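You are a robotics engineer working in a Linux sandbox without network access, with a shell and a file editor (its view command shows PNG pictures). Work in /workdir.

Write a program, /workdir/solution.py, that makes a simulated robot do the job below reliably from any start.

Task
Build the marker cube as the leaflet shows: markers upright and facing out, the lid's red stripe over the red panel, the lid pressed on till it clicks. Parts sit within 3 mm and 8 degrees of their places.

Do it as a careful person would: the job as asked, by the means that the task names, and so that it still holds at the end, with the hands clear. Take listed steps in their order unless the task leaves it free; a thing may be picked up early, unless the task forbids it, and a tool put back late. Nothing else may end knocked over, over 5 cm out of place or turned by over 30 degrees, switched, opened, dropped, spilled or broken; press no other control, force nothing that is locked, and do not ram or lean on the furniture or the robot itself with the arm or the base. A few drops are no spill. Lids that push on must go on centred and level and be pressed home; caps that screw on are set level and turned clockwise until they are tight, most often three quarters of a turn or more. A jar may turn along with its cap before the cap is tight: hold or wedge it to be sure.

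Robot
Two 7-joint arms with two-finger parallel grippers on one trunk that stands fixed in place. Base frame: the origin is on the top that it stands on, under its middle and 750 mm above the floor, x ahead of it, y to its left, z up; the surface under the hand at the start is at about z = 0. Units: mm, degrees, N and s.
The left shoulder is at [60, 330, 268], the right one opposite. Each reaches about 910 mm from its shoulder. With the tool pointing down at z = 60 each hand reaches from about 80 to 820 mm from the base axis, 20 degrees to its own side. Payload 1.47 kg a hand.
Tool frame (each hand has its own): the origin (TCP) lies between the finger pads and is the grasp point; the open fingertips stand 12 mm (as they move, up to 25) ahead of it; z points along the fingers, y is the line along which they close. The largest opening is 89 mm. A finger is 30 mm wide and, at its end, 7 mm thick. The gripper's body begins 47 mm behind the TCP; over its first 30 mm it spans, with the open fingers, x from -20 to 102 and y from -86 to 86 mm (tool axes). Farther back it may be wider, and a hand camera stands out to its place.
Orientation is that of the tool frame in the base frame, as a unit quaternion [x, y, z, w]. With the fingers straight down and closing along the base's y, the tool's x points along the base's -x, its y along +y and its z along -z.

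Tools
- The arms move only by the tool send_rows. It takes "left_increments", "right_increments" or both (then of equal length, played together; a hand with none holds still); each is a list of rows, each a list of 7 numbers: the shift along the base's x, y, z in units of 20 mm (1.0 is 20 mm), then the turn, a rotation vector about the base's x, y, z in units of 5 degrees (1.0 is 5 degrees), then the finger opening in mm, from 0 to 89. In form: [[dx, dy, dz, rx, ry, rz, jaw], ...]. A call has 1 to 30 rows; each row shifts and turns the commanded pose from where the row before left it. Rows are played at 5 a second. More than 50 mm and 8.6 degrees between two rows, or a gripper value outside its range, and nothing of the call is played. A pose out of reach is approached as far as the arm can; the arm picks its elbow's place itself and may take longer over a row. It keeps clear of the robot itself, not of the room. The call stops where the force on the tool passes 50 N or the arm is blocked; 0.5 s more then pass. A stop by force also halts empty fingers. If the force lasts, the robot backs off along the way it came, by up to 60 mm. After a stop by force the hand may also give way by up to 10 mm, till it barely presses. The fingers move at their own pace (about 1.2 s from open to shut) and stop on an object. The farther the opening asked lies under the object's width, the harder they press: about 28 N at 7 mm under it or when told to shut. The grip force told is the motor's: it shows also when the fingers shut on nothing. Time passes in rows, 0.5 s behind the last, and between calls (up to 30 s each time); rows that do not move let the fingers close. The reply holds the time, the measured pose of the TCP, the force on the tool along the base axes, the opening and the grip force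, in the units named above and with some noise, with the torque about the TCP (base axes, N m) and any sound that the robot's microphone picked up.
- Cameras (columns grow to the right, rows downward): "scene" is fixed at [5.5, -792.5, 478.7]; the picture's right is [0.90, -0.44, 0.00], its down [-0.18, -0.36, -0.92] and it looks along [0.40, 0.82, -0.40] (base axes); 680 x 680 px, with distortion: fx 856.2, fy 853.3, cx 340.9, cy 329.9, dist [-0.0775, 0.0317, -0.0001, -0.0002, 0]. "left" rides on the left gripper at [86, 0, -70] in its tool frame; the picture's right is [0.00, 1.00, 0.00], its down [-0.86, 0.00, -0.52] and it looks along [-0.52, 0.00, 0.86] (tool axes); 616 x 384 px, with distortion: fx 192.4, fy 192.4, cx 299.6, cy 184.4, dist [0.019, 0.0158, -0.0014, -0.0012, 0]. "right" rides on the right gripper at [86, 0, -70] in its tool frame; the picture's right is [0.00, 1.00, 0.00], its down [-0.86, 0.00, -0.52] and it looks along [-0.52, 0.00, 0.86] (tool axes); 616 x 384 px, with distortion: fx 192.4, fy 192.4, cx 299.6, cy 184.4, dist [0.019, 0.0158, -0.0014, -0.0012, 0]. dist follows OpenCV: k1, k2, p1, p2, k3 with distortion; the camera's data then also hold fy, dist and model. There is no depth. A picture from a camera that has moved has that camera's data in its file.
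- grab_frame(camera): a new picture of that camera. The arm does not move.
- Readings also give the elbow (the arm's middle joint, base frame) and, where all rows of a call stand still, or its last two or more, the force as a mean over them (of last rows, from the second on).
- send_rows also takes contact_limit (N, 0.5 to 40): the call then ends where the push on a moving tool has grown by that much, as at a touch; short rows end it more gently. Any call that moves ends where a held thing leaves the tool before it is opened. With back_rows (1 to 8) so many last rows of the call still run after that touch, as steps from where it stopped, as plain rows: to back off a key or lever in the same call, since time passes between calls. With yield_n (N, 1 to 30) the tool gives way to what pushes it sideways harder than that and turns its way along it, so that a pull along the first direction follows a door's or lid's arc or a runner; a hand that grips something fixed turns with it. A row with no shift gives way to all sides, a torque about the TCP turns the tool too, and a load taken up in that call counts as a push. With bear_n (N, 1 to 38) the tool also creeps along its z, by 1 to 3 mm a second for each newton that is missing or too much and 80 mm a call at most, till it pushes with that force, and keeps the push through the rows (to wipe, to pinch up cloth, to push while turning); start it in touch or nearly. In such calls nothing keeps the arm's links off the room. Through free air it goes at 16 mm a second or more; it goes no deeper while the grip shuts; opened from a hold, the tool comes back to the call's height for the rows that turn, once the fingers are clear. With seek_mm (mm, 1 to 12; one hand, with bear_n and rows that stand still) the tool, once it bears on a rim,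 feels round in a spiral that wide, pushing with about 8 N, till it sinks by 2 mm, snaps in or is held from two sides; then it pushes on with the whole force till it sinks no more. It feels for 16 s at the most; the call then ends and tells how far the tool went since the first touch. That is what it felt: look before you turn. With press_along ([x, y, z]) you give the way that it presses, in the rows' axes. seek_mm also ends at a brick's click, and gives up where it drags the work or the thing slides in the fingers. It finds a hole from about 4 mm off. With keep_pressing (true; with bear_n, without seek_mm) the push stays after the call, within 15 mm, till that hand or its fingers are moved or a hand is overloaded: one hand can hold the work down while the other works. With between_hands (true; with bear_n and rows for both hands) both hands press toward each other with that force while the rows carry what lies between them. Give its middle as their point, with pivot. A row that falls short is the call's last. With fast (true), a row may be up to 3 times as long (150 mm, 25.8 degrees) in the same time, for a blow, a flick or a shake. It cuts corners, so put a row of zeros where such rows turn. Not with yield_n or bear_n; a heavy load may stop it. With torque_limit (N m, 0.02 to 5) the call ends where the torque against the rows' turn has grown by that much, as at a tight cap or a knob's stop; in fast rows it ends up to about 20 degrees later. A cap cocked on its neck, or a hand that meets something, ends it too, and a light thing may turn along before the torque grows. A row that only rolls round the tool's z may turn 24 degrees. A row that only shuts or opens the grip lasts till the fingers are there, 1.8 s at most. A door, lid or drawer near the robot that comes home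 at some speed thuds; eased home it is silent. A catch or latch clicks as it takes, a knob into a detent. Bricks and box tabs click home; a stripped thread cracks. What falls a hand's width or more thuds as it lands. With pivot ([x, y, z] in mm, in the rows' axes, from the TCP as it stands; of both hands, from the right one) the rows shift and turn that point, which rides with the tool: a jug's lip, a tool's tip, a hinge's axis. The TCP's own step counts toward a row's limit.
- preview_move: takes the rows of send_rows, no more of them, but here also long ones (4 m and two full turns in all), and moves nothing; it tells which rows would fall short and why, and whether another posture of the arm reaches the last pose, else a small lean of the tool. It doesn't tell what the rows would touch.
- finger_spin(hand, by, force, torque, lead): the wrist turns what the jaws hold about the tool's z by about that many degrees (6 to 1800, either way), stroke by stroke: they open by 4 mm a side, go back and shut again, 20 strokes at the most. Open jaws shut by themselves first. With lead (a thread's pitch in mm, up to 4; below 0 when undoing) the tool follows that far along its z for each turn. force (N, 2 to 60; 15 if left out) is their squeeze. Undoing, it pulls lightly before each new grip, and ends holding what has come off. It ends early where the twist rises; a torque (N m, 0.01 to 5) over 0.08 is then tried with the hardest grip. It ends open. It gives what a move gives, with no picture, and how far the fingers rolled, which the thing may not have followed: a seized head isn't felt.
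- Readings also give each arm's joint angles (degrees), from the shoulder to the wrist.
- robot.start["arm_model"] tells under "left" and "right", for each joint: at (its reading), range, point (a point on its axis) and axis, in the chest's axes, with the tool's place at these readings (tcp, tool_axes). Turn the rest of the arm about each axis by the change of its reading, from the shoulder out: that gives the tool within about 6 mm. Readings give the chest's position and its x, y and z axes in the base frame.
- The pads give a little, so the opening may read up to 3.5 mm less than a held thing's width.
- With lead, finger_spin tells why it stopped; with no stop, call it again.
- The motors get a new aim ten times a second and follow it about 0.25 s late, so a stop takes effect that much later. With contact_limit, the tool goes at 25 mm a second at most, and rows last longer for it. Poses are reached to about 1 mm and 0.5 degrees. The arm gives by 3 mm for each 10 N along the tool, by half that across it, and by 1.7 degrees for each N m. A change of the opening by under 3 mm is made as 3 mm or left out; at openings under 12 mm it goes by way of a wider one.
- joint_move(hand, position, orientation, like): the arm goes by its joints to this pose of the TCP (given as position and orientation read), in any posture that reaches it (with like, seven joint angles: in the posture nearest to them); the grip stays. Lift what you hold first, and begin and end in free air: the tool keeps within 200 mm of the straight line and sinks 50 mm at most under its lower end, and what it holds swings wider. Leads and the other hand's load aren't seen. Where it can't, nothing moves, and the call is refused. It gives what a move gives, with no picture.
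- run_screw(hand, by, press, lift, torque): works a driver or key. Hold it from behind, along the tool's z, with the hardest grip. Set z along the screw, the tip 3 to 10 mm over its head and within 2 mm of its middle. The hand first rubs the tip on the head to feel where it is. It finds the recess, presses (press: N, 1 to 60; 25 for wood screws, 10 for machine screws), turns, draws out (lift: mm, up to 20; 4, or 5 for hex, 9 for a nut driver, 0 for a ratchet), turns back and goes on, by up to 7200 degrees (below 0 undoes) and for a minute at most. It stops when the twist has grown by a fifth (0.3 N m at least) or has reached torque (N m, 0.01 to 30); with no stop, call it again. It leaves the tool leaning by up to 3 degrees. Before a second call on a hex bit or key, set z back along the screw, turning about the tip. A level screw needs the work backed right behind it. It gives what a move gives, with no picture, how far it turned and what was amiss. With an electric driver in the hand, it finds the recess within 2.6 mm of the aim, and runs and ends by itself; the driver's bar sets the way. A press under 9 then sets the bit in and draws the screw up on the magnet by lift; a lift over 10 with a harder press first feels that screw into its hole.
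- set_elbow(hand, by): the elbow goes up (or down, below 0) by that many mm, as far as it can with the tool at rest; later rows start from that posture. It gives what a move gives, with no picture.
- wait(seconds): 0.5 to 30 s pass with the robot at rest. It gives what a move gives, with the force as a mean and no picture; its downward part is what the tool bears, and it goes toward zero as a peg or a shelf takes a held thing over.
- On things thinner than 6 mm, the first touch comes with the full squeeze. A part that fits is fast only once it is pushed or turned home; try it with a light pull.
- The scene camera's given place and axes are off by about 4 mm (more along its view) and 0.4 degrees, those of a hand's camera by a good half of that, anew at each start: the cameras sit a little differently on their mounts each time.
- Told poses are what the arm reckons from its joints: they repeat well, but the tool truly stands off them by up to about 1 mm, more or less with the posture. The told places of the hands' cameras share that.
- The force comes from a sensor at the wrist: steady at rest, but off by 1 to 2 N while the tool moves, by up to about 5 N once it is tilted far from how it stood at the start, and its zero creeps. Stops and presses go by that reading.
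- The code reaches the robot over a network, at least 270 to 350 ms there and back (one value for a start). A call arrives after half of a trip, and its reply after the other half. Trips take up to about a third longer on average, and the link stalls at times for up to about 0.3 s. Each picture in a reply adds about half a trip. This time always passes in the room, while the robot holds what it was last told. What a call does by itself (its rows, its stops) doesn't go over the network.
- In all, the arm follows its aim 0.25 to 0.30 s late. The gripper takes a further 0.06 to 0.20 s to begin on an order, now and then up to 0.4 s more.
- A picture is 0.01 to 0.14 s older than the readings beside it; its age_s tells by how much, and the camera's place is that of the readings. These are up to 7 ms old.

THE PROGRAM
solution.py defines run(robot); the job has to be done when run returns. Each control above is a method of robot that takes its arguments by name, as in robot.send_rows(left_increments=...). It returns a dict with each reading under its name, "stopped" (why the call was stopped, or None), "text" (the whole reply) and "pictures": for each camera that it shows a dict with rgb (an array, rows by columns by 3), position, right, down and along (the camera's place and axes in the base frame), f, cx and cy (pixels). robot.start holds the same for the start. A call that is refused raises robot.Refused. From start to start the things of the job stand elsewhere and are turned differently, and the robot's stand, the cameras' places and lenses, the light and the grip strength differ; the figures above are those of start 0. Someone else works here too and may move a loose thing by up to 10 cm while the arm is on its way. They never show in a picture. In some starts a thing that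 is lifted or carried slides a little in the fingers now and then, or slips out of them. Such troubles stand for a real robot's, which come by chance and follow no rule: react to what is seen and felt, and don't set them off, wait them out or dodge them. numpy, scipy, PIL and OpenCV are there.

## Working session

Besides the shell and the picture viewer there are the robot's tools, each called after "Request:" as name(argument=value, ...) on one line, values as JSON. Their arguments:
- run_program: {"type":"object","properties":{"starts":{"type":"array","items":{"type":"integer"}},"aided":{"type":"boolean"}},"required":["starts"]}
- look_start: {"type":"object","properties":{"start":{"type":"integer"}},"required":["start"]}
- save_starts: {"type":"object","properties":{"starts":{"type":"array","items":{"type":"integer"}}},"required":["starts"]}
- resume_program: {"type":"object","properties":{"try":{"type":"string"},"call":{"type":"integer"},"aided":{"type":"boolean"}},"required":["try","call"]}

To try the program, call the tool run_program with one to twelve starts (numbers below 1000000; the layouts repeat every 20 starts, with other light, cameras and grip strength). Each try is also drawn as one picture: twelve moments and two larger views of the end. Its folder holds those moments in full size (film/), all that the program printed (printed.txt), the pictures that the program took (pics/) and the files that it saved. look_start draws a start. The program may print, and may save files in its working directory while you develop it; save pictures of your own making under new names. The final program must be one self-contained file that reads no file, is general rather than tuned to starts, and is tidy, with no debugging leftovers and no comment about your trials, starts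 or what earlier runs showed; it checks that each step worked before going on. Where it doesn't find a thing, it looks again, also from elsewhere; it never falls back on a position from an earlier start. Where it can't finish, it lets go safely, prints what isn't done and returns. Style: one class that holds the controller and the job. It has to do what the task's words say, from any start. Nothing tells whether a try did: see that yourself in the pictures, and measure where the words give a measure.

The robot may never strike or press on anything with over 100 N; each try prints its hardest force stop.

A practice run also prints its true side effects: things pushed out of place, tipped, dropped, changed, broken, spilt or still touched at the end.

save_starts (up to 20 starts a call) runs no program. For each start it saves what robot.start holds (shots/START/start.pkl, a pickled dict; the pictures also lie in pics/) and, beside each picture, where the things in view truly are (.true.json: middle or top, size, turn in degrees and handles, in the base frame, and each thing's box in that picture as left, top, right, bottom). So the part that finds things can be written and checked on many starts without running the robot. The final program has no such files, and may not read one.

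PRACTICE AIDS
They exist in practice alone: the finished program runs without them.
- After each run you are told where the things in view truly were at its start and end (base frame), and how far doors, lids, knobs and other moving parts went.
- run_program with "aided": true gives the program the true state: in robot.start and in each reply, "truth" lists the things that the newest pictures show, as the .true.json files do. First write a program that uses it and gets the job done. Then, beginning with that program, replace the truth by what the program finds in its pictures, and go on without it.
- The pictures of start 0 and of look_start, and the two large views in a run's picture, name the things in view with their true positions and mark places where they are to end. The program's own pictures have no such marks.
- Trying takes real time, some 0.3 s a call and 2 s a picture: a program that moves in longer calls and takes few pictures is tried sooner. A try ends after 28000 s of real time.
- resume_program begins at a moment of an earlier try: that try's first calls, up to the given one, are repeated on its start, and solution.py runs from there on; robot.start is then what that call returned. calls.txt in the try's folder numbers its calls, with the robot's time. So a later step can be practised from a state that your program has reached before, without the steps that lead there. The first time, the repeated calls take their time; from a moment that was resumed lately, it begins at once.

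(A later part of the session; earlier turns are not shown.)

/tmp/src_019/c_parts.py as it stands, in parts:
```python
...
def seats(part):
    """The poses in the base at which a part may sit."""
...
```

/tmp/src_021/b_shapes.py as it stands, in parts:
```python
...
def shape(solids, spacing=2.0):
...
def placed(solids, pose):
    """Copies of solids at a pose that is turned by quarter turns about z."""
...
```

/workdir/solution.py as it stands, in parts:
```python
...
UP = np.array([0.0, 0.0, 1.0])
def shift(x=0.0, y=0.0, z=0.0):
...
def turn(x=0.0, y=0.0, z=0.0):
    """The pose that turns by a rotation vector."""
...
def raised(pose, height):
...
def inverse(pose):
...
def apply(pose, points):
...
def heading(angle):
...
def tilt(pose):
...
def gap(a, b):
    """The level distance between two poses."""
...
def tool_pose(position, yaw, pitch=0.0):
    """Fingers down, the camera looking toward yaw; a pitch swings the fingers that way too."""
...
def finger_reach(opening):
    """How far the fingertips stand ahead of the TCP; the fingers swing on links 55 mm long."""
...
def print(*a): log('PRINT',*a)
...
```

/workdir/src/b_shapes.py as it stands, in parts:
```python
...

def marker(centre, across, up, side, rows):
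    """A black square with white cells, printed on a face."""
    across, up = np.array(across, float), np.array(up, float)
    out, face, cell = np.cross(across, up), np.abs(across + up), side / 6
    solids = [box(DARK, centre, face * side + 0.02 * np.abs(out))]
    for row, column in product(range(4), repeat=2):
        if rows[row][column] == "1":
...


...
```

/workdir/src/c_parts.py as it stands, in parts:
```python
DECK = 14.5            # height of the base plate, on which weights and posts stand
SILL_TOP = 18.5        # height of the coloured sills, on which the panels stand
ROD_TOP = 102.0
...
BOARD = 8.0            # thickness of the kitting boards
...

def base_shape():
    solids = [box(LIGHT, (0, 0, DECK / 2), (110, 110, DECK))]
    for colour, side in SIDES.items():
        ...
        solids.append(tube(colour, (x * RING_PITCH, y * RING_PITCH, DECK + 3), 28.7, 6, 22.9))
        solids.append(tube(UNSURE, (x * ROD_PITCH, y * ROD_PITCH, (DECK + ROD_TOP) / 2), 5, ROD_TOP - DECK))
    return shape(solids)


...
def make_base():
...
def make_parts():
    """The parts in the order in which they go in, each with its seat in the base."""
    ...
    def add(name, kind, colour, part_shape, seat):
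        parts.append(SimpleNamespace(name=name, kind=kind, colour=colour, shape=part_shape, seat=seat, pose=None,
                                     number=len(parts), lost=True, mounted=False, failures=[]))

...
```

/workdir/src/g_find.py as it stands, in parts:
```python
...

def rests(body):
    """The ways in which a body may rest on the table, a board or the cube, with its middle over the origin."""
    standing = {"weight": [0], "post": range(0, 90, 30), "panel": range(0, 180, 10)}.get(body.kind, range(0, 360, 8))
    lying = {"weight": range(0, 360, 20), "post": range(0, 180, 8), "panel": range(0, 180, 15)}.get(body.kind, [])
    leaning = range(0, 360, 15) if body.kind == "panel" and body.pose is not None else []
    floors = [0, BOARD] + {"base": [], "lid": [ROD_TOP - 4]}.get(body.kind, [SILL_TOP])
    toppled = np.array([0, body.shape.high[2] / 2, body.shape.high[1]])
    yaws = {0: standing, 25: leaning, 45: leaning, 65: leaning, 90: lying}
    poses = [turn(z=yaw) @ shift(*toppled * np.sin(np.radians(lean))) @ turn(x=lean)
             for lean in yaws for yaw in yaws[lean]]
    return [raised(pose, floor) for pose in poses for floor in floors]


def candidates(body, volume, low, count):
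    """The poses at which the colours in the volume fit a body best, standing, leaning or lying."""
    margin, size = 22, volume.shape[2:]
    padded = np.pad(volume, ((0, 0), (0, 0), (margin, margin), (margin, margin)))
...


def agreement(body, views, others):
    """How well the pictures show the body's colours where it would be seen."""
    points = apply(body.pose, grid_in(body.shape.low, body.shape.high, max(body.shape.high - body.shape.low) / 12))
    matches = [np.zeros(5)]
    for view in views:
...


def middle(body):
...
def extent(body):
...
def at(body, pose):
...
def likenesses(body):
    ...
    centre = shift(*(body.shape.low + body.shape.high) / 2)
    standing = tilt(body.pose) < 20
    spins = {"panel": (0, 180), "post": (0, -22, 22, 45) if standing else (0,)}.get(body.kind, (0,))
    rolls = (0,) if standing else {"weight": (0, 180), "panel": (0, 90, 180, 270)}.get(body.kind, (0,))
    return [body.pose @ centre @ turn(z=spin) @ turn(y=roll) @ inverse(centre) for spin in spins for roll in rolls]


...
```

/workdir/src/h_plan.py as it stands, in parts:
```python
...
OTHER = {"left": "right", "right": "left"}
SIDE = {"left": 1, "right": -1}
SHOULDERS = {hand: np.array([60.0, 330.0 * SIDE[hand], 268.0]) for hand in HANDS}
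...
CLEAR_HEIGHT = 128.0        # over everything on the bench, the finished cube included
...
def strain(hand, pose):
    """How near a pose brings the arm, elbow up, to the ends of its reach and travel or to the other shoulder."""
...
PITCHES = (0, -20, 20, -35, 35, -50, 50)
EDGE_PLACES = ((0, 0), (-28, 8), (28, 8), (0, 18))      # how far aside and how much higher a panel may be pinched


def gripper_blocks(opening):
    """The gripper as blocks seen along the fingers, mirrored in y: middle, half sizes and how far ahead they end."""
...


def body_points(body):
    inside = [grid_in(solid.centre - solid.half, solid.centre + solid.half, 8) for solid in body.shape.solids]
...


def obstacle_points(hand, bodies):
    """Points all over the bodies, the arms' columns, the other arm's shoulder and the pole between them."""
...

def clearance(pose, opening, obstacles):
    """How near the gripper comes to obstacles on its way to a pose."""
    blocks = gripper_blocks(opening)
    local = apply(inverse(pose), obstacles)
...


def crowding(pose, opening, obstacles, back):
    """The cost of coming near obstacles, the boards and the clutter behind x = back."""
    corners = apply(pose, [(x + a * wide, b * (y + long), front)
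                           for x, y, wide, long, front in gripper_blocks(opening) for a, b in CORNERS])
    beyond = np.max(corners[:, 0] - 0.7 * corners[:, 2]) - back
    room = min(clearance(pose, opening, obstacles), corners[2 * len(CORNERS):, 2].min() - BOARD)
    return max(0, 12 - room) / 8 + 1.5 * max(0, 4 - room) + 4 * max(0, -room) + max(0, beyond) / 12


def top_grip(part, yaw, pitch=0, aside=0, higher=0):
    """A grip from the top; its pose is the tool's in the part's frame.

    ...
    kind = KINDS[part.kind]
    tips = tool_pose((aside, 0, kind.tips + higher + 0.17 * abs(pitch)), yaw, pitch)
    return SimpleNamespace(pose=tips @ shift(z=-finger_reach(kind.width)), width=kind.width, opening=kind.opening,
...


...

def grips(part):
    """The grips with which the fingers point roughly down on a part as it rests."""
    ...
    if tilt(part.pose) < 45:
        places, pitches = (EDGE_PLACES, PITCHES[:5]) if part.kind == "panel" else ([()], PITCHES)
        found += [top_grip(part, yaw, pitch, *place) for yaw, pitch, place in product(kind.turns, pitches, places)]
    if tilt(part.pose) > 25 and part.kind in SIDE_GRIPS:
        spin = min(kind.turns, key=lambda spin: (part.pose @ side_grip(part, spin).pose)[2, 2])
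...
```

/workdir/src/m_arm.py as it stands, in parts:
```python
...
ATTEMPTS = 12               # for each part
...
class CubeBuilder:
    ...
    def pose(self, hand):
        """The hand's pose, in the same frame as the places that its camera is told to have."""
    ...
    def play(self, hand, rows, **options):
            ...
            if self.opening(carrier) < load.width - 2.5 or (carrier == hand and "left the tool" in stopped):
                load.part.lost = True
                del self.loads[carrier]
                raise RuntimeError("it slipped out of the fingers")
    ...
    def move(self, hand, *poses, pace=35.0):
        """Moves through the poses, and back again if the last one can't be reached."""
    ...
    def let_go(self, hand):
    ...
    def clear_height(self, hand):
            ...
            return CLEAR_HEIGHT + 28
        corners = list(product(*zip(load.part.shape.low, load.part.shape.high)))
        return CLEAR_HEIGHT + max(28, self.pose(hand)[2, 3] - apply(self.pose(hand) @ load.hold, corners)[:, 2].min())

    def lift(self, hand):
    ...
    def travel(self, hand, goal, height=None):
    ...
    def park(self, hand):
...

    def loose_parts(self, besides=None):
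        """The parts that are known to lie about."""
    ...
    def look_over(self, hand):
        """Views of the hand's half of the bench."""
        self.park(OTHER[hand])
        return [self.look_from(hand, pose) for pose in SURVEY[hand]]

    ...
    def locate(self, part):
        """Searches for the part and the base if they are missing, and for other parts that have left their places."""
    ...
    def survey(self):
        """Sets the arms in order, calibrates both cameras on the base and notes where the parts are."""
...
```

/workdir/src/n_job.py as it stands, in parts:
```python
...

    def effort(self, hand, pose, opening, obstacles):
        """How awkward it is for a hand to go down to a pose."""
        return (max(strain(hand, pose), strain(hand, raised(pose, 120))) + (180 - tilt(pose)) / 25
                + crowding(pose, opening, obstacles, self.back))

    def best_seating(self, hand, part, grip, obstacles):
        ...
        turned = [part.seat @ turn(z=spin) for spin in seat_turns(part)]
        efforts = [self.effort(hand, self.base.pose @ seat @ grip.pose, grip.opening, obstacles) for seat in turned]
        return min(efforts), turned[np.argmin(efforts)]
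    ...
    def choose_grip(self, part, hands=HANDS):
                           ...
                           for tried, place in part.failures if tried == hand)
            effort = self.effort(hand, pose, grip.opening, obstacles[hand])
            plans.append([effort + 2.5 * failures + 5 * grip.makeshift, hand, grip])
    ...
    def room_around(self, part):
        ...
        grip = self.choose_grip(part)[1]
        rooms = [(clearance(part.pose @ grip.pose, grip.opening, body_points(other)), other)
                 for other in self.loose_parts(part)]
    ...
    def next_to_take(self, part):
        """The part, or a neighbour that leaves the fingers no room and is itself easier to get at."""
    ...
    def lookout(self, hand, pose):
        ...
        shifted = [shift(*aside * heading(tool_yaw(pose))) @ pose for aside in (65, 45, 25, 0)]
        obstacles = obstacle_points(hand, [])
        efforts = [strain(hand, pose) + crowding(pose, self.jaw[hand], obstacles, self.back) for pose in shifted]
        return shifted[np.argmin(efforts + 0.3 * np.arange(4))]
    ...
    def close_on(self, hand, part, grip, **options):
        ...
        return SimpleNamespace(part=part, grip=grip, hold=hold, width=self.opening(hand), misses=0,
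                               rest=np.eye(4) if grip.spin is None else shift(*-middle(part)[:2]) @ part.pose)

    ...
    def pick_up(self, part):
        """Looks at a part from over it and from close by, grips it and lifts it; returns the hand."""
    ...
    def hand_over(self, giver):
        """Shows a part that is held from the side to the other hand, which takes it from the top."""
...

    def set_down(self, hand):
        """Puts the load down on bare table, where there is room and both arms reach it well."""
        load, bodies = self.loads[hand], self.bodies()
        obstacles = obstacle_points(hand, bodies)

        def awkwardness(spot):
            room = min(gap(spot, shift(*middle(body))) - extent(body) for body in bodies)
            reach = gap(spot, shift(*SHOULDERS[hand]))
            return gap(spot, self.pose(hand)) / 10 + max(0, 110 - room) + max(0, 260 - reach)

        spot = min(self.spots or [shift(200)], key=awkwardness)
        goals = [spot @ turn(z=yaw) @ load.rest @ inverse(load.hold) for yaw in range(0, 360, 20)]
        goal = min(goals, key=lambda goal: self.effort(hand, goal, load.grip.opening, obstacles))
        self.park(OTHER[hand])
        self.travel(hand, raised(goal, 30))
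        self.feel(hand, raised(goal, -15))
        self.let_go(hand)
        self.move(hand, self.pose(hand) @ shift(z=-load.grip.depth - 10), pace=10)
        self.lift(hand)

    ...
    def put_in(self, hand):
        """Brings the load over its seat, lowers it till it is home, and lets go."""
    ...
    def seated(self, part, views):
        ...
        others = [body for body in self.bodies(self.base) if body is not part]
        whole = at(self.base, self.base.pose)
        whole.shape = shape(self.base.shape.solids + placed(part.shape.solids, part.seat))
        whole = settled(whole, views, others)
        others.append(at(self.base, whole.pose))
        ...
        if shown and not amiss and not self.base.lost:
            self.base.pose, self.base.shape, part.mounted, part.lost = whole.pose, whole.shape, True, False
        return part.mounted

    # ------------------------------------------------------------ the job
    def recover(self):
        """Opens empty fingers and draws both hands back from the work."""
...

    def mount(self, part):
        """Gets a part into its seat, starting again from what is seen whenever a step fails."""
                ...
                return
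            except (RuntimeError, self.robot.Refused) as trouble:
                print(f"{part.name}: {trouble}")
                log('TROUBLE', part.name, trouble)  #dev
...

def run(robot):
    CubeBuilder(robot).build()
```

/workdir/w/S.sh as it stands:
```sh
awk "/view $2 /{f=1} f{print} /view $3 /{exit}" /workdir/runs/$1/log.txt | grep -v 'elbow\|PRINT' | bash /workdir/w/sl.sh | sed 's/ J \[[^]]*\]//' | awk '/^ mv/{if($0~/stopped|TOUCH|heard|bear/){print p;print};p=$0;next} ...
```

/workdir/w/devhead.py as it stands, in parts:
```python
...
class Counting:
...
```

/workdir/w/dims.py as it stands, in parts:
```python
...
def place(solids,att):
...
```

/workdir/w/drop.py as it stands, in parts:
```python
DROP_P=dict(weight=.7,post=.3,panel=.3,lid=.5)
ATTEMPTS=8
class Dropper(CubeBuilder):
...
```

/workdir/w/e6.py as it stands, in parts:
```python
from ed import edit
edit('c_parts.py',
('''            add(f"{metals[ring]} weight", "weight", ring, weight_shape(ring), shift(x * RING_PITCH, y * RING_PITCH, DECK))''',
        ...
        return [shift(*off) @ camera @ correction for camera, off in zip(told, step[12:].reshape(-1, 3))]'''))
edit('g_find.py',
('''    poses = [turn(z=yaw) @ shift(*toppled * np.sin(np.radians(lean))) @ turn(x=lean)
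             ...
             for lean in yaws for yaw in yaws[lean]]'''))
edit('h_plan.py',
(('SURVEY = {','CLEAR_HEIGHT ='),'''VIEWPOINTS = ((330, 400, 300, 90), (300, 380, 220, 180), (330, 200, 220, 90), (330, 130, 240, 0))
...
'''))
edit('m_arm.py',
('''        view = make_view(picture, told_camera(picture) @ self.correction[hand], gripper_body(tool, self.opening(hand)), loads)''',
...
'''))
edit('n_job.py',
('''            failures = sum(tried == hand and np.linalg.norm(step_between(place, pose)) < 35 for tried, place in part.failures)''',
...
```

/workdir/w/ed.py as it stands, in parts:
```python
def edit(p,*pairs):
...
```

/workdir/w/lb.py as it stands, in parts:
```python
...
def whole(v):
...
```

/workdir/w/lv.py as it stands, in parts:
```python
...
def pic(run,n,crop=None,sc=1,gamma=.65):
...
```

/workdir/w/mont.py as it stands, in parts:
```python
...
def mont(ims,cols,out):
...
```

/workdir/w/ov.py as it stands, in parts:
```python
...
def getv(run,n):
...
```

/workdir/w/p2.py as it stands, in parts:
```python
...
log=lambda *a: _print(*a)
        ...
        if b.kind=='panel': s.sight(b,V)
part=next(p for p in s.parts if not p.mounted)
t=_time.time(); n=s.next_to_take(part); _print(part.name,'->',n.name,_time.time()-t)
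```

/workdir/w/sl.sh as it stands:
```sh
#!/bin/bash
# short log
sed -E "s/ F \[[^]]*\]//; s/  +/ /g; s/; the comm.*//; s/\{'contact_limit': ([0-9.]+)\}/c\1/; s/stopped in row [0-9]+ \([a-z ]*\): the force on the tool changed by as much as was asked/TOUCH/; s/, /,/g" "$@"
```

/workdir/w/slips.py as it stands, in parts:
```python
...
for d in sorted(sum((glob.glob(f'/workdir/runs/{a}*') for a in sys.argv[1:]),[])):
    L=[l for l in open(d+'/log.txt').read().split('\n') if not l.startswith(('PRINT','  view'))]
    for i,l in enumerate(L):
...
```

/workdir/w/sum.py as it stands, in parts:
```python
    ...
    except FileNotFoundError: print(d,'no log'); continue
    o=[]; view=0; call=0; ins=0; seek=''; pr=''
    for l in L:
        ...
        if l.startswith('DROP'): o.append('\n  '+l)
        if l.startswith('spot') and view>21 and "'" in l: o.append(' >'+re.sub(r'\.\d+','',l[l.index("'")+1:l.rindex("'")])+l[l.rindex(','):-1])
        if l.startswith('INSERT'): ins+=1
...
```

View /tmp/a.png

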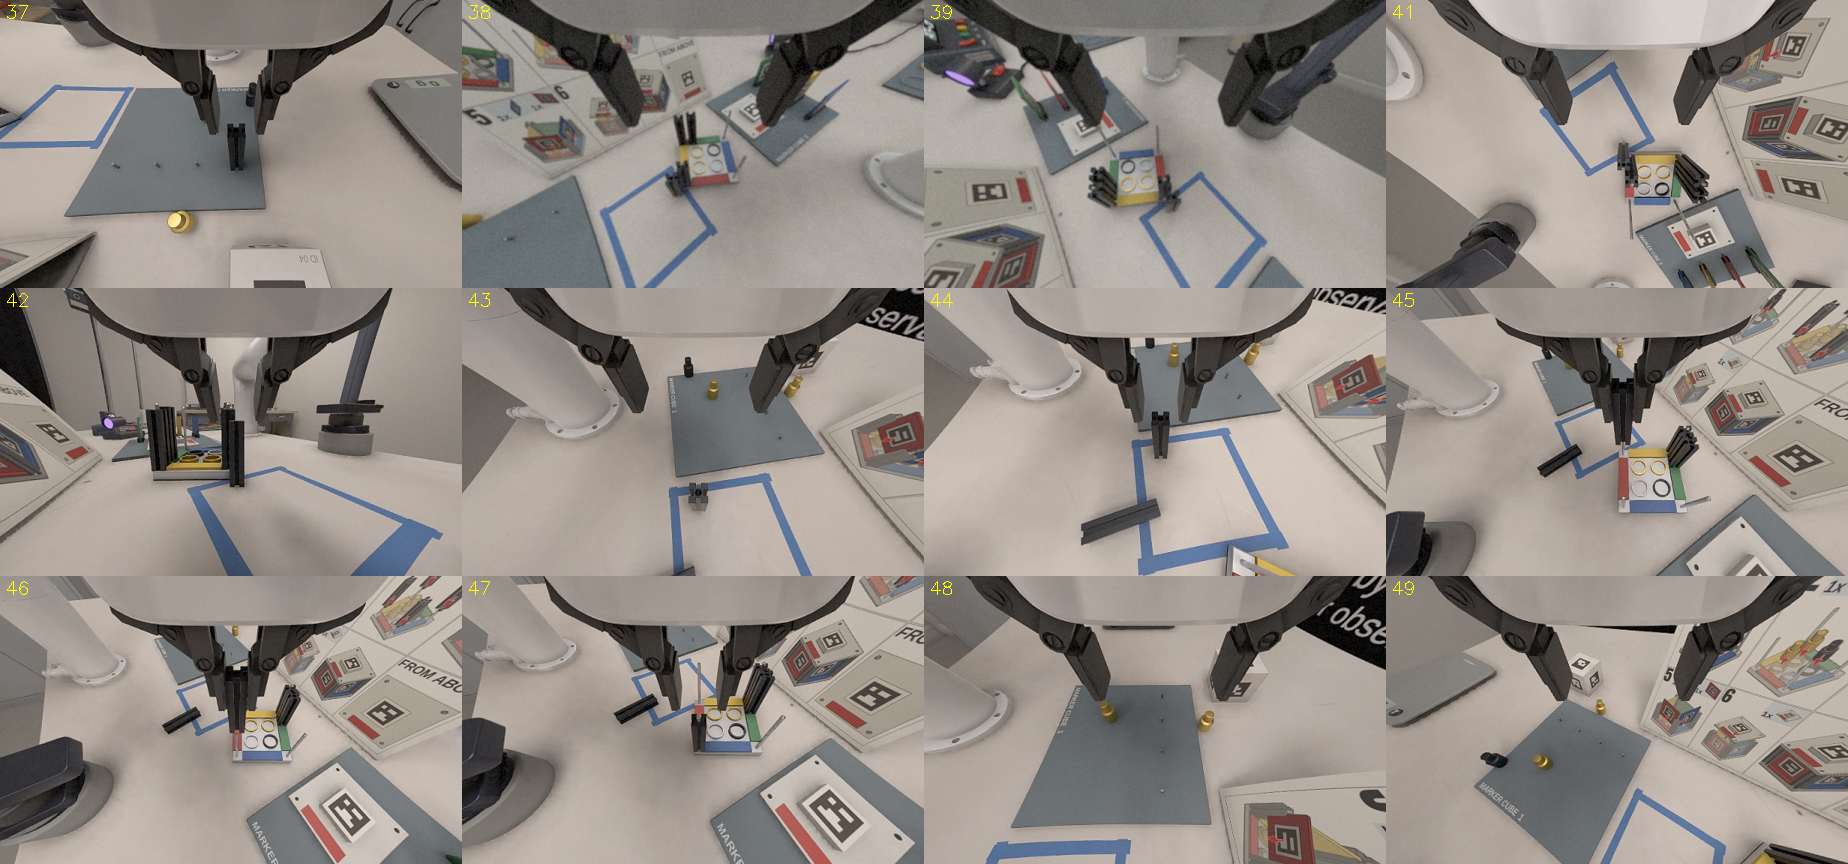

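```bash
cd /workdir/w; bash S.sh 023_start333 27 32 | cut -c1-160 | grep -v 'plans\|room'; awk '/view 85 /{f=1} f{print}' ../runs/023_start320/log.txt | bash sl.sh | head -16 | cut -c1-150; python - <<'EOF'
from lv import *
ims=[pic('023_start333',n,(108,60,508,384),1.1) for n in (28,29,30,31)]+[pic('023_start330',n,(108,60,508,384),1.1) for n in (43,44,45,46)]
mont(ims,4,'/tmp/a.png')
EOF
```

```text
sight corner post (377.74 252.01 8.25 y1.7 t0.0) moved [ 0. -0.2 0.1 0. 0. 0.3] q 0.8 0.92 144
load [-0.58 -0.14 0.09 -0.01 -0.12 0.01] slide 0 0.77 0.77 0.2 76
sight base (392.99 80.86 0.05 y13.3 t0.0) moved [ 0.1 0.1 0. -0. -0. -0.1] q 0.78 0.92 549
load [-0.58 -0.12 0.09 -0.01 -0.12 0.01] slide 0 0.75 0.75 0.21 76
sight base (392.97 80.87 0.12 y13.4 t0.0) moved [-0. 0. 0.1 0. -0. 0.1] q 0.66 0.85 1036
 mv120 l t220 [358.5 25.4 186.4] y-257 e [ 0.5 0.8 0.4 0.2 -0. 0. ] o 18.1 24.8 c6 
 mv121 l t225 [357.6 24.1 90.6] y-257 e [-0.3 -0.2 7.1 -0. -0. 0.1] o 18.1 24.7 c6 TOUCH
INSERT corner post [0 0] height -0.92 [ 0.15 -0.36]
check corner post whole 0.7 [-0.1 -0.2 0.1 0. -0. -0. ] part 0.95 0.68 146 [-2.38 -1.39 1.55 0.17 1.9 -1.23]
TROUBLE corner post it is not seen in its seat
==== corner post
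 view 85 left
sight blue panel (233.65 -51.99 1.97 y-115.7 t90.0) moved [ 0.2 0. 0.2 -0. -0. -0.1] q 0.95 0.97 316
 mv432 l t800 [200.1 -35.1 24.8] y64 e [-0.1 0.1 0.2 0.1 -0.4 0. ] o 88.9 0.0 J [65,9,4,146,-3,25,-44] 
 mv433 l t802 [200.3 -35.2 15.6] y64 e [ 0.1 -0. -0.5 0.4 0.1 0. ] o 88.9 0.1 J [64,11,4,145,-2,24,-45] c6 
 mv434 l t804 [201. -36. 18.1] y64 e [ 0.7 -0.8 2.5 -0.4 -0.1 -0. ] o 74.1 25.4 J [64,11,4,145,-2,24,-45] 
 mv435 l t806 [199.7 -34.9 35.8] y64 e [-1.3 1.1 -2.3 0. 0.2 0. ] o 74.1 25.0 J [64,7,5,145,-1,27,-46] 
TROUBLE ASIDE blue panel s0/90/0
 mv436 l t807 [200.3 -35. 156.2] y64 e [ 0.6 -0.1 0.5 0. 0. 0. ] o 74.1 25.5 J [63,-9,6,140,2,50,-48] 
 mv437 l t810 [ 196.5 -212.7 155.5] y79 e [-0.4 34.6 -0.2 0.1 0.2 -3.2] o 74.1 26.0 J [71,21,6,102,-2,58,-24] 
 mv438 l t811 [ 197. -211.8 155.3] y79 e [ 0.1 35.5 -0.4 0.1 0.2 -3.2] o 74.1 25.6 J [71,21,6,102,-2,58,-24] 
 mv439 l t813 [200.7 -35. 156.2] y64 e [ 0.4 0. 0. -0.2 0. 0. ] o 74.1 25.4 J [64,-10,5,140,1,50,-48] 
PRINT blue panel: the left arm fell short
TROUBLE blue panel the left arm fell short
==== blue panel
TROUBLE ASIDE blue panel s0/90/0
 mv440 l t815 [ 198.3 -213.5 155.7] y79 e [ 0.9 33.8 -0.3 0.3 -0. -3.2] o 74.1 25.8 J [71,21,5,101,-2,58,-24] 
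```

View /tmp/a.png

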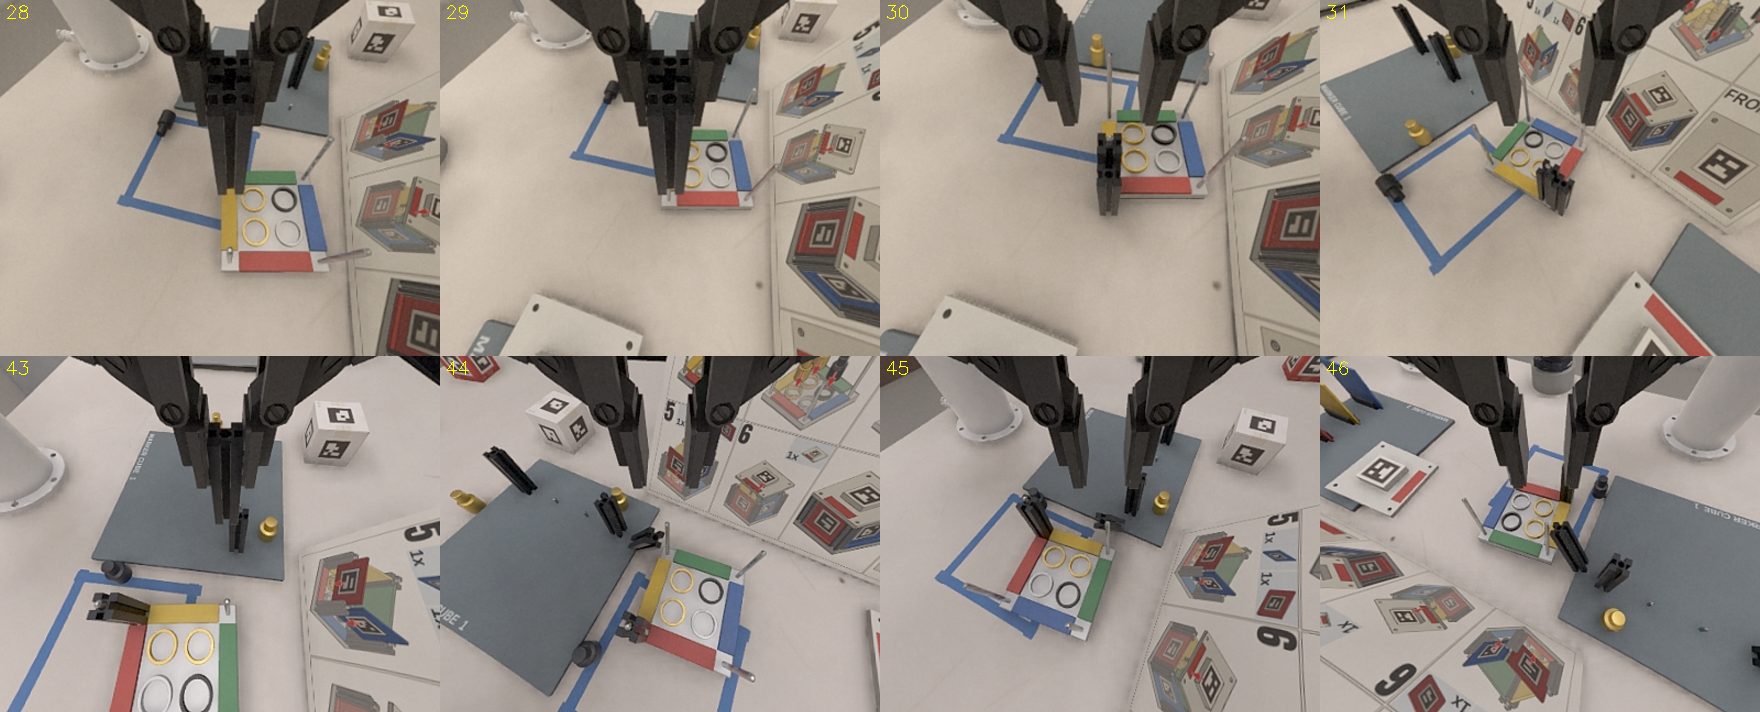

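```bash
cd /workdir/w; cp -r ../src /tmp/src_023; cat > e7.py <<'EOF'
from ed import edit
edit('b_shapes.py',
('''def marker(''','''def box_corners(body_shape):
    return list(product(*zip(body_shape.low, body_shape.high)))


def marker('''))
edit('c_parts.py',
('''def base_shape():
''','''def base_shape(parts=()):
    """The base with the given parts in their seats."""
'''),
('''ROD_TOP - DECK))
    return shape(solids)''','''ROD_TOP - DECK))
    return shape(solids + [solid for part in parts for solid in placed(part.shape.solids, part.seat)])'''),
('''lost=True, mounted=False, failures=[]))''','''lost=True, fallen=False, mounted=False, attempts=0,
                                     failures=[]))'''))
edit('g_find.py',
(('def rests(body):','def candidates('),'''def rests(body):
    """The ways in which a body may rest on the table, a board or the cube, with its middle over the origin."""
    standing = {"weight": [0], "post": range(0, 90, 30), "panel": range(0, 180, 10)}.get(body.kind, range(0, 360, 8))
    lying = {"weight": range(0, 360, 20), "post": range(0, 180, 8), "panel": range(0, 180, 15)}.get(body.kind, [])
    rotations = [turn(z=yaw) for yaw in standing] + [turn(z=yaw) @ turn(x=90) for yaw in lying]
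    if body.kind not in ("base", "weight") and body.pose is not None:
        spins = range(0, 360, 90) if body.kind == "lid" else [0]
        rotations += [turn(z=yaw) @ turn(x=lean) @ turn(z=spin)
                      for yaw, lean, spin in product(range(0, 360, 15), (25, 45, 65), spins)]
    floors = [0, BOARD] + {"base": [], "lid": [ROD_TOP - 4]}.get(body.kind, [SILL_TOP])
    boxes = [apply(rotation, box_corners(body.shape)) for rotation in rotations]
    return [shift(*-corners.mean(0)[:2], floor - corners[:, 2].min()) @ rotation
            for rotation, corners in zip(rotations, boxes) for floor in floors]


'''),
('''def agreement(body, views, others):
    """How well the pictures show the body's colours where it would be seen."""''','''def agreement(body, views, others, unseen=0.0):
    """How well the pictures show the body's colours where it would be seen; unseen is the value if it is hidden."""'''),
('matches = [np.zeros(5)]','matches = [np.full(5, unseen)]'),
('''    standing = tilt(body.pose) < 20
    spins = {"panel": (0, 180), "post": (0, -22, 22, 45) if standing else (0,)}.get(body.kind, (0,))
    rolls = (0,) if standing else {"weight": (0, 180), "panel": (0, 90, 180, 270)}.get(body.kind, (0,))''',
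'''    standing, lying = tilt(body.pose) < 20, tilt(body.pose) > 70
    spins = {"panel": (0, 180), "post": (0,) if lying else (0, -22, 22, 45)}.get(body.kind, (0,))
    rolls = (0,) if standing else {"weight": (0, 180), "panel": (0, 90, 180, 270)}.get(body.kind, (0,))'''))
edit('h_plan.py',
('''EDGE_PLACES = ((0, 0), (-28, 8), (28, 8), (0, 18))      # how far aside and how much higher a panel may be pinched
''','''
# How far aside and how much higher a part may be gripped where its neighbours leave no room.
MAKESHIFTS = {"post": [(-10, 6), (10, 6)], "panel": [(-28, 8), (28, 8), (0, 18)]}
'''),
(('def gripper_blocks(','def body_points('),'''def gripper_blocks(grip):
    """The gripper as blocks seen along the fingers, mirrored in y: middle, half sizes and how far ahead they end.

    The first block is the room through which a fingertip shuts.
    """
    inner, tip = grip.opening / 2, finger_reach(grip.opening)
    sweep = (inner + 7 - grip.width / 2) / 2
    return np.array([(0, inner + 7 - sweep, 15, sweep, tip), (0, inner + 7, 15, 7, tip - 13),
                     (0, inner + 22, 15, 17, tip - 37), (0, inner + 34, 15, 14, -35), (0, 0, 30, 53, -47),
                     (90, 0, 16, 15, -58), (55, 0, 25, 7, -80), (-40, 0, 14, 17, -87), (0, 0, 45, 45, -153)])


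'''),
('def clearance(pose, opening, obstacles):','def clearance(pose, grip, obstacles):'),
('    blocks = gripper_blocks(opening)','    blocks = gripper_blocks(grip)'),
('def crowding(pose, opening, obstacles, back):','def crowding(pose, grip, obstacles, back):'),
('in gripper_blocks(opening) for','in gripper_blocks(grip) for'),
('clearance(pose, opening, obstacles), corners','clearance(pose, grip, obstacles), corners'),
('''    tips = tool_pose((aside, 0, kind.tips + higher + 0.17 * abs(pitch)), yaw, pitch)''',
'''    tips = tool_pose(aside * heading(yaw) + UP * (kind.tips + higher + 0.17 * abs(pitch)), yaw, pitch)'''),
('''        places, pitches = (EDGE_PLACES, PITCHES[:5]) if part.kind == "panel" else ([()], PITCHES)
        found += [top_grip(part, yaw, pitch, *place) for yaw, pitch, place in product(kind.turns, pitches, places)]
''','''        places = [(0, 6 if needs_laying(part) else 0), *MAKESHIFTS.get(part.kind, [])]
        pitches = PITCHES[:5] if part.kind == "panel" else PITCHES
        found += [top_grip(part, yaw, pitch, *place) for yaw, pitch, place in product(kind.turns, pitches, places)]
'''),
('''def grips(part):''','''def needs_laying(part):
    """A panel that has fallen may stand on any edge; it is laid flat, and its face looked at as it is handed over."""
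    return part.kind == "panel" and part.fallen


def rest_pose(part, grip):
    """How a part that was taken with a grip is set down over the origin."""
    if grip.spin is not None:
        return shift(*-middle(part)[:2]) @ part.pose
    return turn(x=30) if needs_laying(part) else np.eye(4)


def grips(part):'''))
edit('m_arm.py',
('''                load.part.lost = True
''','''                load.part.lost = load.part.fallen = True
'''),
('''        corners = list(product(*zip(load.part.shape.low, load.part.shape.high)))
        return CLEAR_HEIGHT + max(28, self.pose(hand)[2, 3] - apply(self.pose(hand) @ load.hold, corners)[:, 2].min())''',
'''        corners = apply(self.pose(hand) @ load.hold, box_corners(load.part.shape))
        return CLEAR_HEIGHT + max(28, self.pose(hand)[2, 3] - corners[:, 2].min())'''))
edit('n_job.py',
('def effort(self, hand, pose, opening, obstacles):','def effort(self, hand, pose, grip, obstacles):'),
('+ crowding(pose, opening, obstacles, self.back))','+ crowding(pose, grip, obstacles, self.back))'),
('seat @ grip.pose, grip.opening, obstacles)','seat @ grip.pose, grip, obstacles)'),
('self.effort(hand, pose, grip.opening, obstacles[hand])','self.effort(hand, pose, grip, obstacles[hand])'),
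('clearance(part.pose @ grip.pose, grip.opening, body_points(other))','clearance(part.pose @ grip.pose, grip, body_points(other))'),
('''        obstacles = obstacle_points(hand, [])
        efforts = [strain(hand, pose) + crowding(pose, self.jaw[hand], obstacles, self.back) for pose in shifted]''',
'''        obstacles, fingers = obstacle_points(hand, []), SimpleNamespace(opening=self.jaw[hand], width=0)
        efforts = [strain(hand, pose) + crowding(pose, fingers, obstacles, self.back) for pose in shifted]'''),
('''rest=np.eye(4) if grip.spin is None else shift(*-middle(part)[:2]) @ part.pose)''','''rest=rest_pose(part, grip))'''),
(('    def set_down(self, hand):','        self.park(OTHER[hand])\n        self.travel(hand, raised(goal, 30))'),'''    def set_down(self, hand):
        """Puts the load down on bare table, where there is room and both arms reach it well."""
        load, bodies = self.loads[hand], self.bodies()
        obstacles = obstacle_points(hand, bodies)

        def awkwardness(spot):
            room = min(gap(spot, shift(*middle(body))) - extent(body) for body in bodies)
            reach, across = gap(spot, shift(*SHOULDERS[hand])), -SIDE[hand] * spot[1, 3]
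            return gap(spot, self.pose(hand)) / 10 + np.maximum([110 - room, 260 - reach, across - 60], 0).sum()

        self.spots.sort(key=awkwardness)
        spot = self.spots.pop(0) if self.spots else shift(200)
        goals = [spot @ turn(z=yaw) @ load.rest @ inverse(load.hold) for yaw in range(0, 360, 20)]
        goal = min(goals, key=lambda goal: self.effort(hand, goal, load.grip, obstacles))
'''),
('''        self.let_go(hand)
        self.move(hand, self.pose(hand) @ shift(z=-load.grip.depth - 10), pace=10)''','''        self.let_go(hand)
        load.part.lost = needs_laying(load.part)
        self.move(hand, self.pose(hand) @ shift(z=-load.grip.depth - 10), pace=10)'''),
('''        whole = at(self.base, self.base.pose)
        whole.shape = shape(self.base.shape.solids + placed(part.shape.solids, part.seat))
''','''        whole = at(self.base, self.base.pose)
        whole.shape = base_shape([part, *self.mounted()])
'''),
('''            self.base.pose, self.base.shape, part.mounted, part.lost = whole.pose, whole.shape, True, False
        return part.mounted
''','''            self.base.pose, part.mounted, part.lost = whole.pose, True, False
            self.review(views)
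        return part.mounted

    def review(self, views):
        """Notes the parts that the views show to have left the open cube again."""
        pieces = [at(part, self.base.pose @ part.seat) for part in self.mounted()]
        around = [at(make_base(), self.base.pose), *self.bodies(self.base)]
        for part, piece in zip(self.mounted(), pieces):
            others = around + [other for other in pieces if other is not piece]
            log('review', part.name, agreement(piece, views, others, 1.0))  #dev
            if pieces[-1].kind != "lid" and agreement(piece, views, others, 1.0) < 0.3:
                log('TROUBLE GONE', part.name)  #dev
                part.pose, part.mounted, part.lost = piece.pose, False, True
        self.base.shape = base_shape(self.mounted())
'''),
(('    def mount(self, part):','        except (RuntimeError, self.robot.Refused) as trouble:\n            missing'),'''    def advance(self, part):
        """Goes on with a part from wherever it is: puts it in, or moves it or a neighbour to a better place."""
        self.locate(part)
        if part.mounted:
            return
        hand = next(iter(self.loads), None) or self.pick_up(self.next_to_take(part))
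        load = self.loads[hand]
        if load.part is not part or load.grip.makeshift:
            log('TROUBLE ASIDE', load.part.name, load.grip.pitch)  #dev
            self.set_down(hand)
        else:
            self.put_in(hand if load.grip.spin is None else self.hand_over(hand))

    def assemble(self):
        """Works on the first part that is not in its seat, starting again from what is seen when a step fails."""
        while part := next((part for part in self.parts if not part.mounted), None):
            if part.attempts == ATTEMPTS:
                raise RuntimeError(f"the {part.name} could not be put in")
            part.attempts += 1
            log('====', part.name)  #dev
            try:
                self.advance(part)
            except (RuntimeError, self.robot.Refused) as trouble:
                print(f"{part.name}: {trouble}")
                log('TROUBLE', part.name, trouble)  #dev
                self.recover()

    def build(self):
        try:
            self.survey()
            self.assemble()
            print("The marker cube is built.")
'''))
edit('m_arm.py',
('''    def loose_parts(self, besides=None):''','''    def mounted(self):
        return [part for part in self.parts if part.mounted]

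    def loose_parts(self, besides=None):'''))
EOF
PYTHONPATH=. python e7.py; cd ..; python w/build.py final; awk 'length>120' solution.py; grep -n "opening, obs\|\.opening, " src/n_job.py src/h_plan.py | cut -c1-150; python w/build.py full; cd w; cat f3.py; python p2.py 023_start333 26; python p2.py 023_start337 41;  python p2.py 022_start315 102 85 86 87 | tail -3
```

```text
1571 lines
1630 lines
# replay a local search: python f3.py run name v1 v2 ...   (name with _ for space)
from ov import *
from lb import whole
import time
def replay(run,name,ids,verbose=True):
    V=[getv(run,n)[0] for n in ids]; v=V[0]; B=v.d['bodies']; parts=make_parts()
    k=next(i for i,(n,p,m) in enumerate(B[1:]) if not m and n==name)
    part=parts[k]; part.pose=B[k+1][1]
    others=[whole(v)]+[at(q,p) for i,(q,(n,p,m)) in enumerate(zip(parts,B[1:])) if not m and i!=k and p is not None]
    place=middle(part); low,high=np.clip([place[:2]-180,place[:2]+180],*BENCH) if len(ids)<5 else BENCH
    t=time.time(); f=find(part,V,others,colour_volume(V,low,high),low)
    print(run,name,f and (middle(f).round(1),round(tilt(f.pose)),round(f.quality,2)),'T%.0f'%(time.time()-t),[(t['centre'],t['yaw'],t['tilt']) for w in V[:1] for t in w.d['truth'] if name.split()[0] in t['name'] and name.split()[-1] in t['name'] and 'centre' in t])
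    return V,f,others
if __name__=='__main__':
    V,f,others=replay(sys.argv[1],sys.argv[2].replace('_',' '),list(map(int,sys.argv[3:])))
    if f: mont([overlay(v,[f],others,sc=3,pad=40) for v in V[:6]],3,'/tmp/a.png')
plans [(7.6, 'r', -79, '35/-28/8'), (7.7, 'r', -79, '20/-28/8'), (8.3, 'l', -259, '-20/28/8'), (12.3, 'r', -259, '-20/28/8')]
room yellow panel 5.759590507734941
yellow panel -> yellow panel 0.09924745559692383Traceback (most recent call last):
  File "/workdir/w/p2.py", line 20, in <module>
    t=_time.time(); n=s.next_to_take(part); _print(part.name,'->',n.name,_time.time()-t)
                      ~~~~~~~~~~~~~~^^^^^^
  File "<string>", line 1306, in next_to_take
  File "<string>", line 1298, in room_around
  File "<string>", line 1278, in choose_grip
  File "<string>", line 941, in grips
  File "<string>", line 73, in tilt
TypeError: 'NoneType' object is not subscriptable
Traceback (most recent call last):
  File "/workdir/w/p2.py", line 20, in <module>
    t=_time.time(); n=s.next_to_take(part); _print(part.name,'->',n.name,_time.time()-t)
                      ~~~~~~~~~~~~~~^^^^^^
  File "<string>", line 1306, in next_to_take
  File "<string>", line 1298, in room_around
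  File "<string>", line 1278, in choose_grip
  File "<string>", line 941, in grips
  File "<string>", line 73, in tilt
TypeError: 'NoneType' object is not subscriptable
```

```bash
cd /workdir/w; cat > e8.py <<'EOF'
from ed import edit
edit('n_job.py',
('''            self.review(views)
        return part.mounted
''','''            if part.kind != "lid":
                self.review(views)
            self.base.shape = base_shape(self.mounted())
        return part.mounted
'''),
('''if pieces[-1].kind != "lid" and agreement(piece''','''if agreement(piece'''),
('''False, True
        self.base.shape = base_shape(self.mounted())
''','''False, True
'''))
EOF
PYTHONPATH=. python e8.py; python build.py full; sed -i 's/if not p.mounted)/if not p.mounted and p.pose is not None)/' p2.py; python p2.py 023_start333 26; python p2.py 023_start337 41; python p2.py 023_start337 31; python f3.py 023_start330 corner_post 44 45 46
cat > t3.py <<'EOF'
# review margins on logged check views
from ov import *
import re
res={}
for d in sorted(glob.glob('/workdir/runs/02[0-3]_*')):
    run=d.split('/')[-1]; view=0
    for l in open(d+'/log.txt'):
        if l.startswith('  view'): view=int(l.split()[1])
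        if l.startswith('check') and 'lid' not in l and ('blue' in l or 'red' in l or 'corner' in l) and hash((run,view))%3==0:
            v,_,_=getv(run,view); B=v.d['bodies']; parts=make_parts()
            pieces=[at(p,B[0][1]@p.seat) for p,b in zip(parts,B[1:]) if b[2]]
            for pc in pieces:
                a=agreement(pc,[v],[at(make_base(),B[0][1])]+[o for o in pieces if o is not pc],1.0)
                res.setdefault(pc.name,[]).append((round(a,2),run[2:3]+run[-3:],view))
for k,v in res.items(): print(k,len(v),sorted(v)[:7])
EOF
PYTHONHASHSEED=0 python t3.py
```

```text
1631 lines
plans [(6.6, 'l', -178, '0/10/6'), (7.7, 'r', 2, '20/-10/6'), (8.0, 'r', -178, '-20/10/6'), (8.1, 'r', 2, '0/-10/6')]
room corner post 9.620610997398671
corner post -> corner post 0.2150561809539795
plans [(6.4, 'l', 59, '0/10/6'), (6.5, 'r', -121, '0/-10/6'), (7.2, 'l', 59, '-20/10/6'), (7.3, 'r', -121, '20/-10/6')]
room corner post 50.0
corner post -> corner post 0.20752286911010742
plans [(7.0, 'l', 86, '0/10/6'), (7.8, 'l', -94, '0/-10/6'), (7.8, 'l', 86, '-20/10/6'), (8.1, 'l', -94, '20/-10/6')]
room corner post 6.578605207723314
corner post -> corner post 0.18736958503723145
023_start330 corner post (array([389.9, 204.2,  45.1]), 28, 0.81) T1 [([400.0, 424.0, 48.0], -90.0, 0), ([390.0, 205.0, 45.0], -76.0, 28), ([307.0, 166.0, 54.0], -83.0, 0), ([400.0, 256.0, 48.0], -90.0, 0)]
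brass weight 86 [(0.89, '2315', 71), (0.94, '0263', 78), (0.94, '1286', 75), (0.94, '2318', 136), (0.95, '2312', 80), (0.97, '0273', 79), (0.97, '1285', 50)]
steel weight 43 [(0.7, '0272', 45), (0.7, '1297', 84), (0.72, '0263', 48), (0.73, '1297', 161), (0.75, '0273', 79), (0.75, '2312', 50), (0.75, '2318', 136)]
corner post 154 [(0.07, '3337', 47), (0.08, '3337', 143), (0.1, '3333', 66), (0.1, '3337', 129), (0.12, '1297', 161), (0.13, '1297', 84), (0.36, '2300', 90)]
yellow panel 26 [(0.58, '1286', 75), (0.87, '1296', 134), (0.89, '3322', 112), (0.93, '3337', 143), (0.93, '3339', 87), (0.94, '0274', 80), (0.94, '2318', 136)]
green panel 24 [(0.73, '1286', 75), (0.8, '1282', 86), (0.8, '2318', 136), (0.83, '0274', 80), (0.86, '1296', 134), (0.89, '0273', 79), (0.89, '1281', 106)]
blue panel 12 [(0.59, '3339', 87), (0.8, '0273', 79), (0.82, '2318', 136), (0.84, '2312', 80), (0.86, '1286', 75), (0.88, '1296', 134), (0.89, '3322', 112)]
```

```bash
cd /workdir/w; sed -i 's/agreement(piece, views, others, 1.0) < 0.3:/agreement(piece, views, others, 1.0) < 0.25:/' ../src/n_job.py; python - <<'EOF'
s=open('drop.py').read()
a=s.index('    def mount('); b=s.index('def run(')
s=s[:a]+'''    SKIP=()
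    def assemble(s):
        s.holders+=[p for p in s.parts if p.kind in s.SKIP and p.pose is not None]; s.parts=[p for p in s.parts if p.kind not in s.SKIP]
        super().assemble()
'''+s[b:]
s=s.replace('ATTEMPTS=8','ATTEMPTS=10')
open('drop.py','w').write(s)
EOF
cat > lift.py <<'EOF'
exec(open('/workdir/w/drop.py').read().split('def run(')[0])
import os
ODD=int(os.getcwd()[-1])%2 if os.getcwd()[-1].isdigit() else 0
DROP_P=dict(weight=0,post=.25,panel=.1,lid=1) if ODD else dict(weight=0,post=.35,panel=.6,lid=0)
class Lifter(Dropper):
    SKIP=('weight',) if ODD else ('weight','lid')
    lids=0
    def close_on(s,hand,part,grip,**o):
        first=id(part) not in s.done
        load=super().close_on(hand,part,grip,**o)
        if first and s.count is not None: s.count=int(s.rng.integers(9,14))
        if part.kind=='lid' and s.lids<2: s.lids+=1; s.count=int(s.rng.integers(12,24))
        return load
def run(robot):
    log(os.getcwd()); Lifter(Counting(robot)).build()
EOF
python build.py lift; sed -i "s/\[l for l in open/[l for l in open/; s/if l.startswith('spot') and view>21/if l.startswith('====') and not seen: seen=1\n        if l.startswith('spot') and seen/; s/o=\[\]; view=0/o=[]; seen=0; view=0/" sum.py
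```

```text
1644 lines
```

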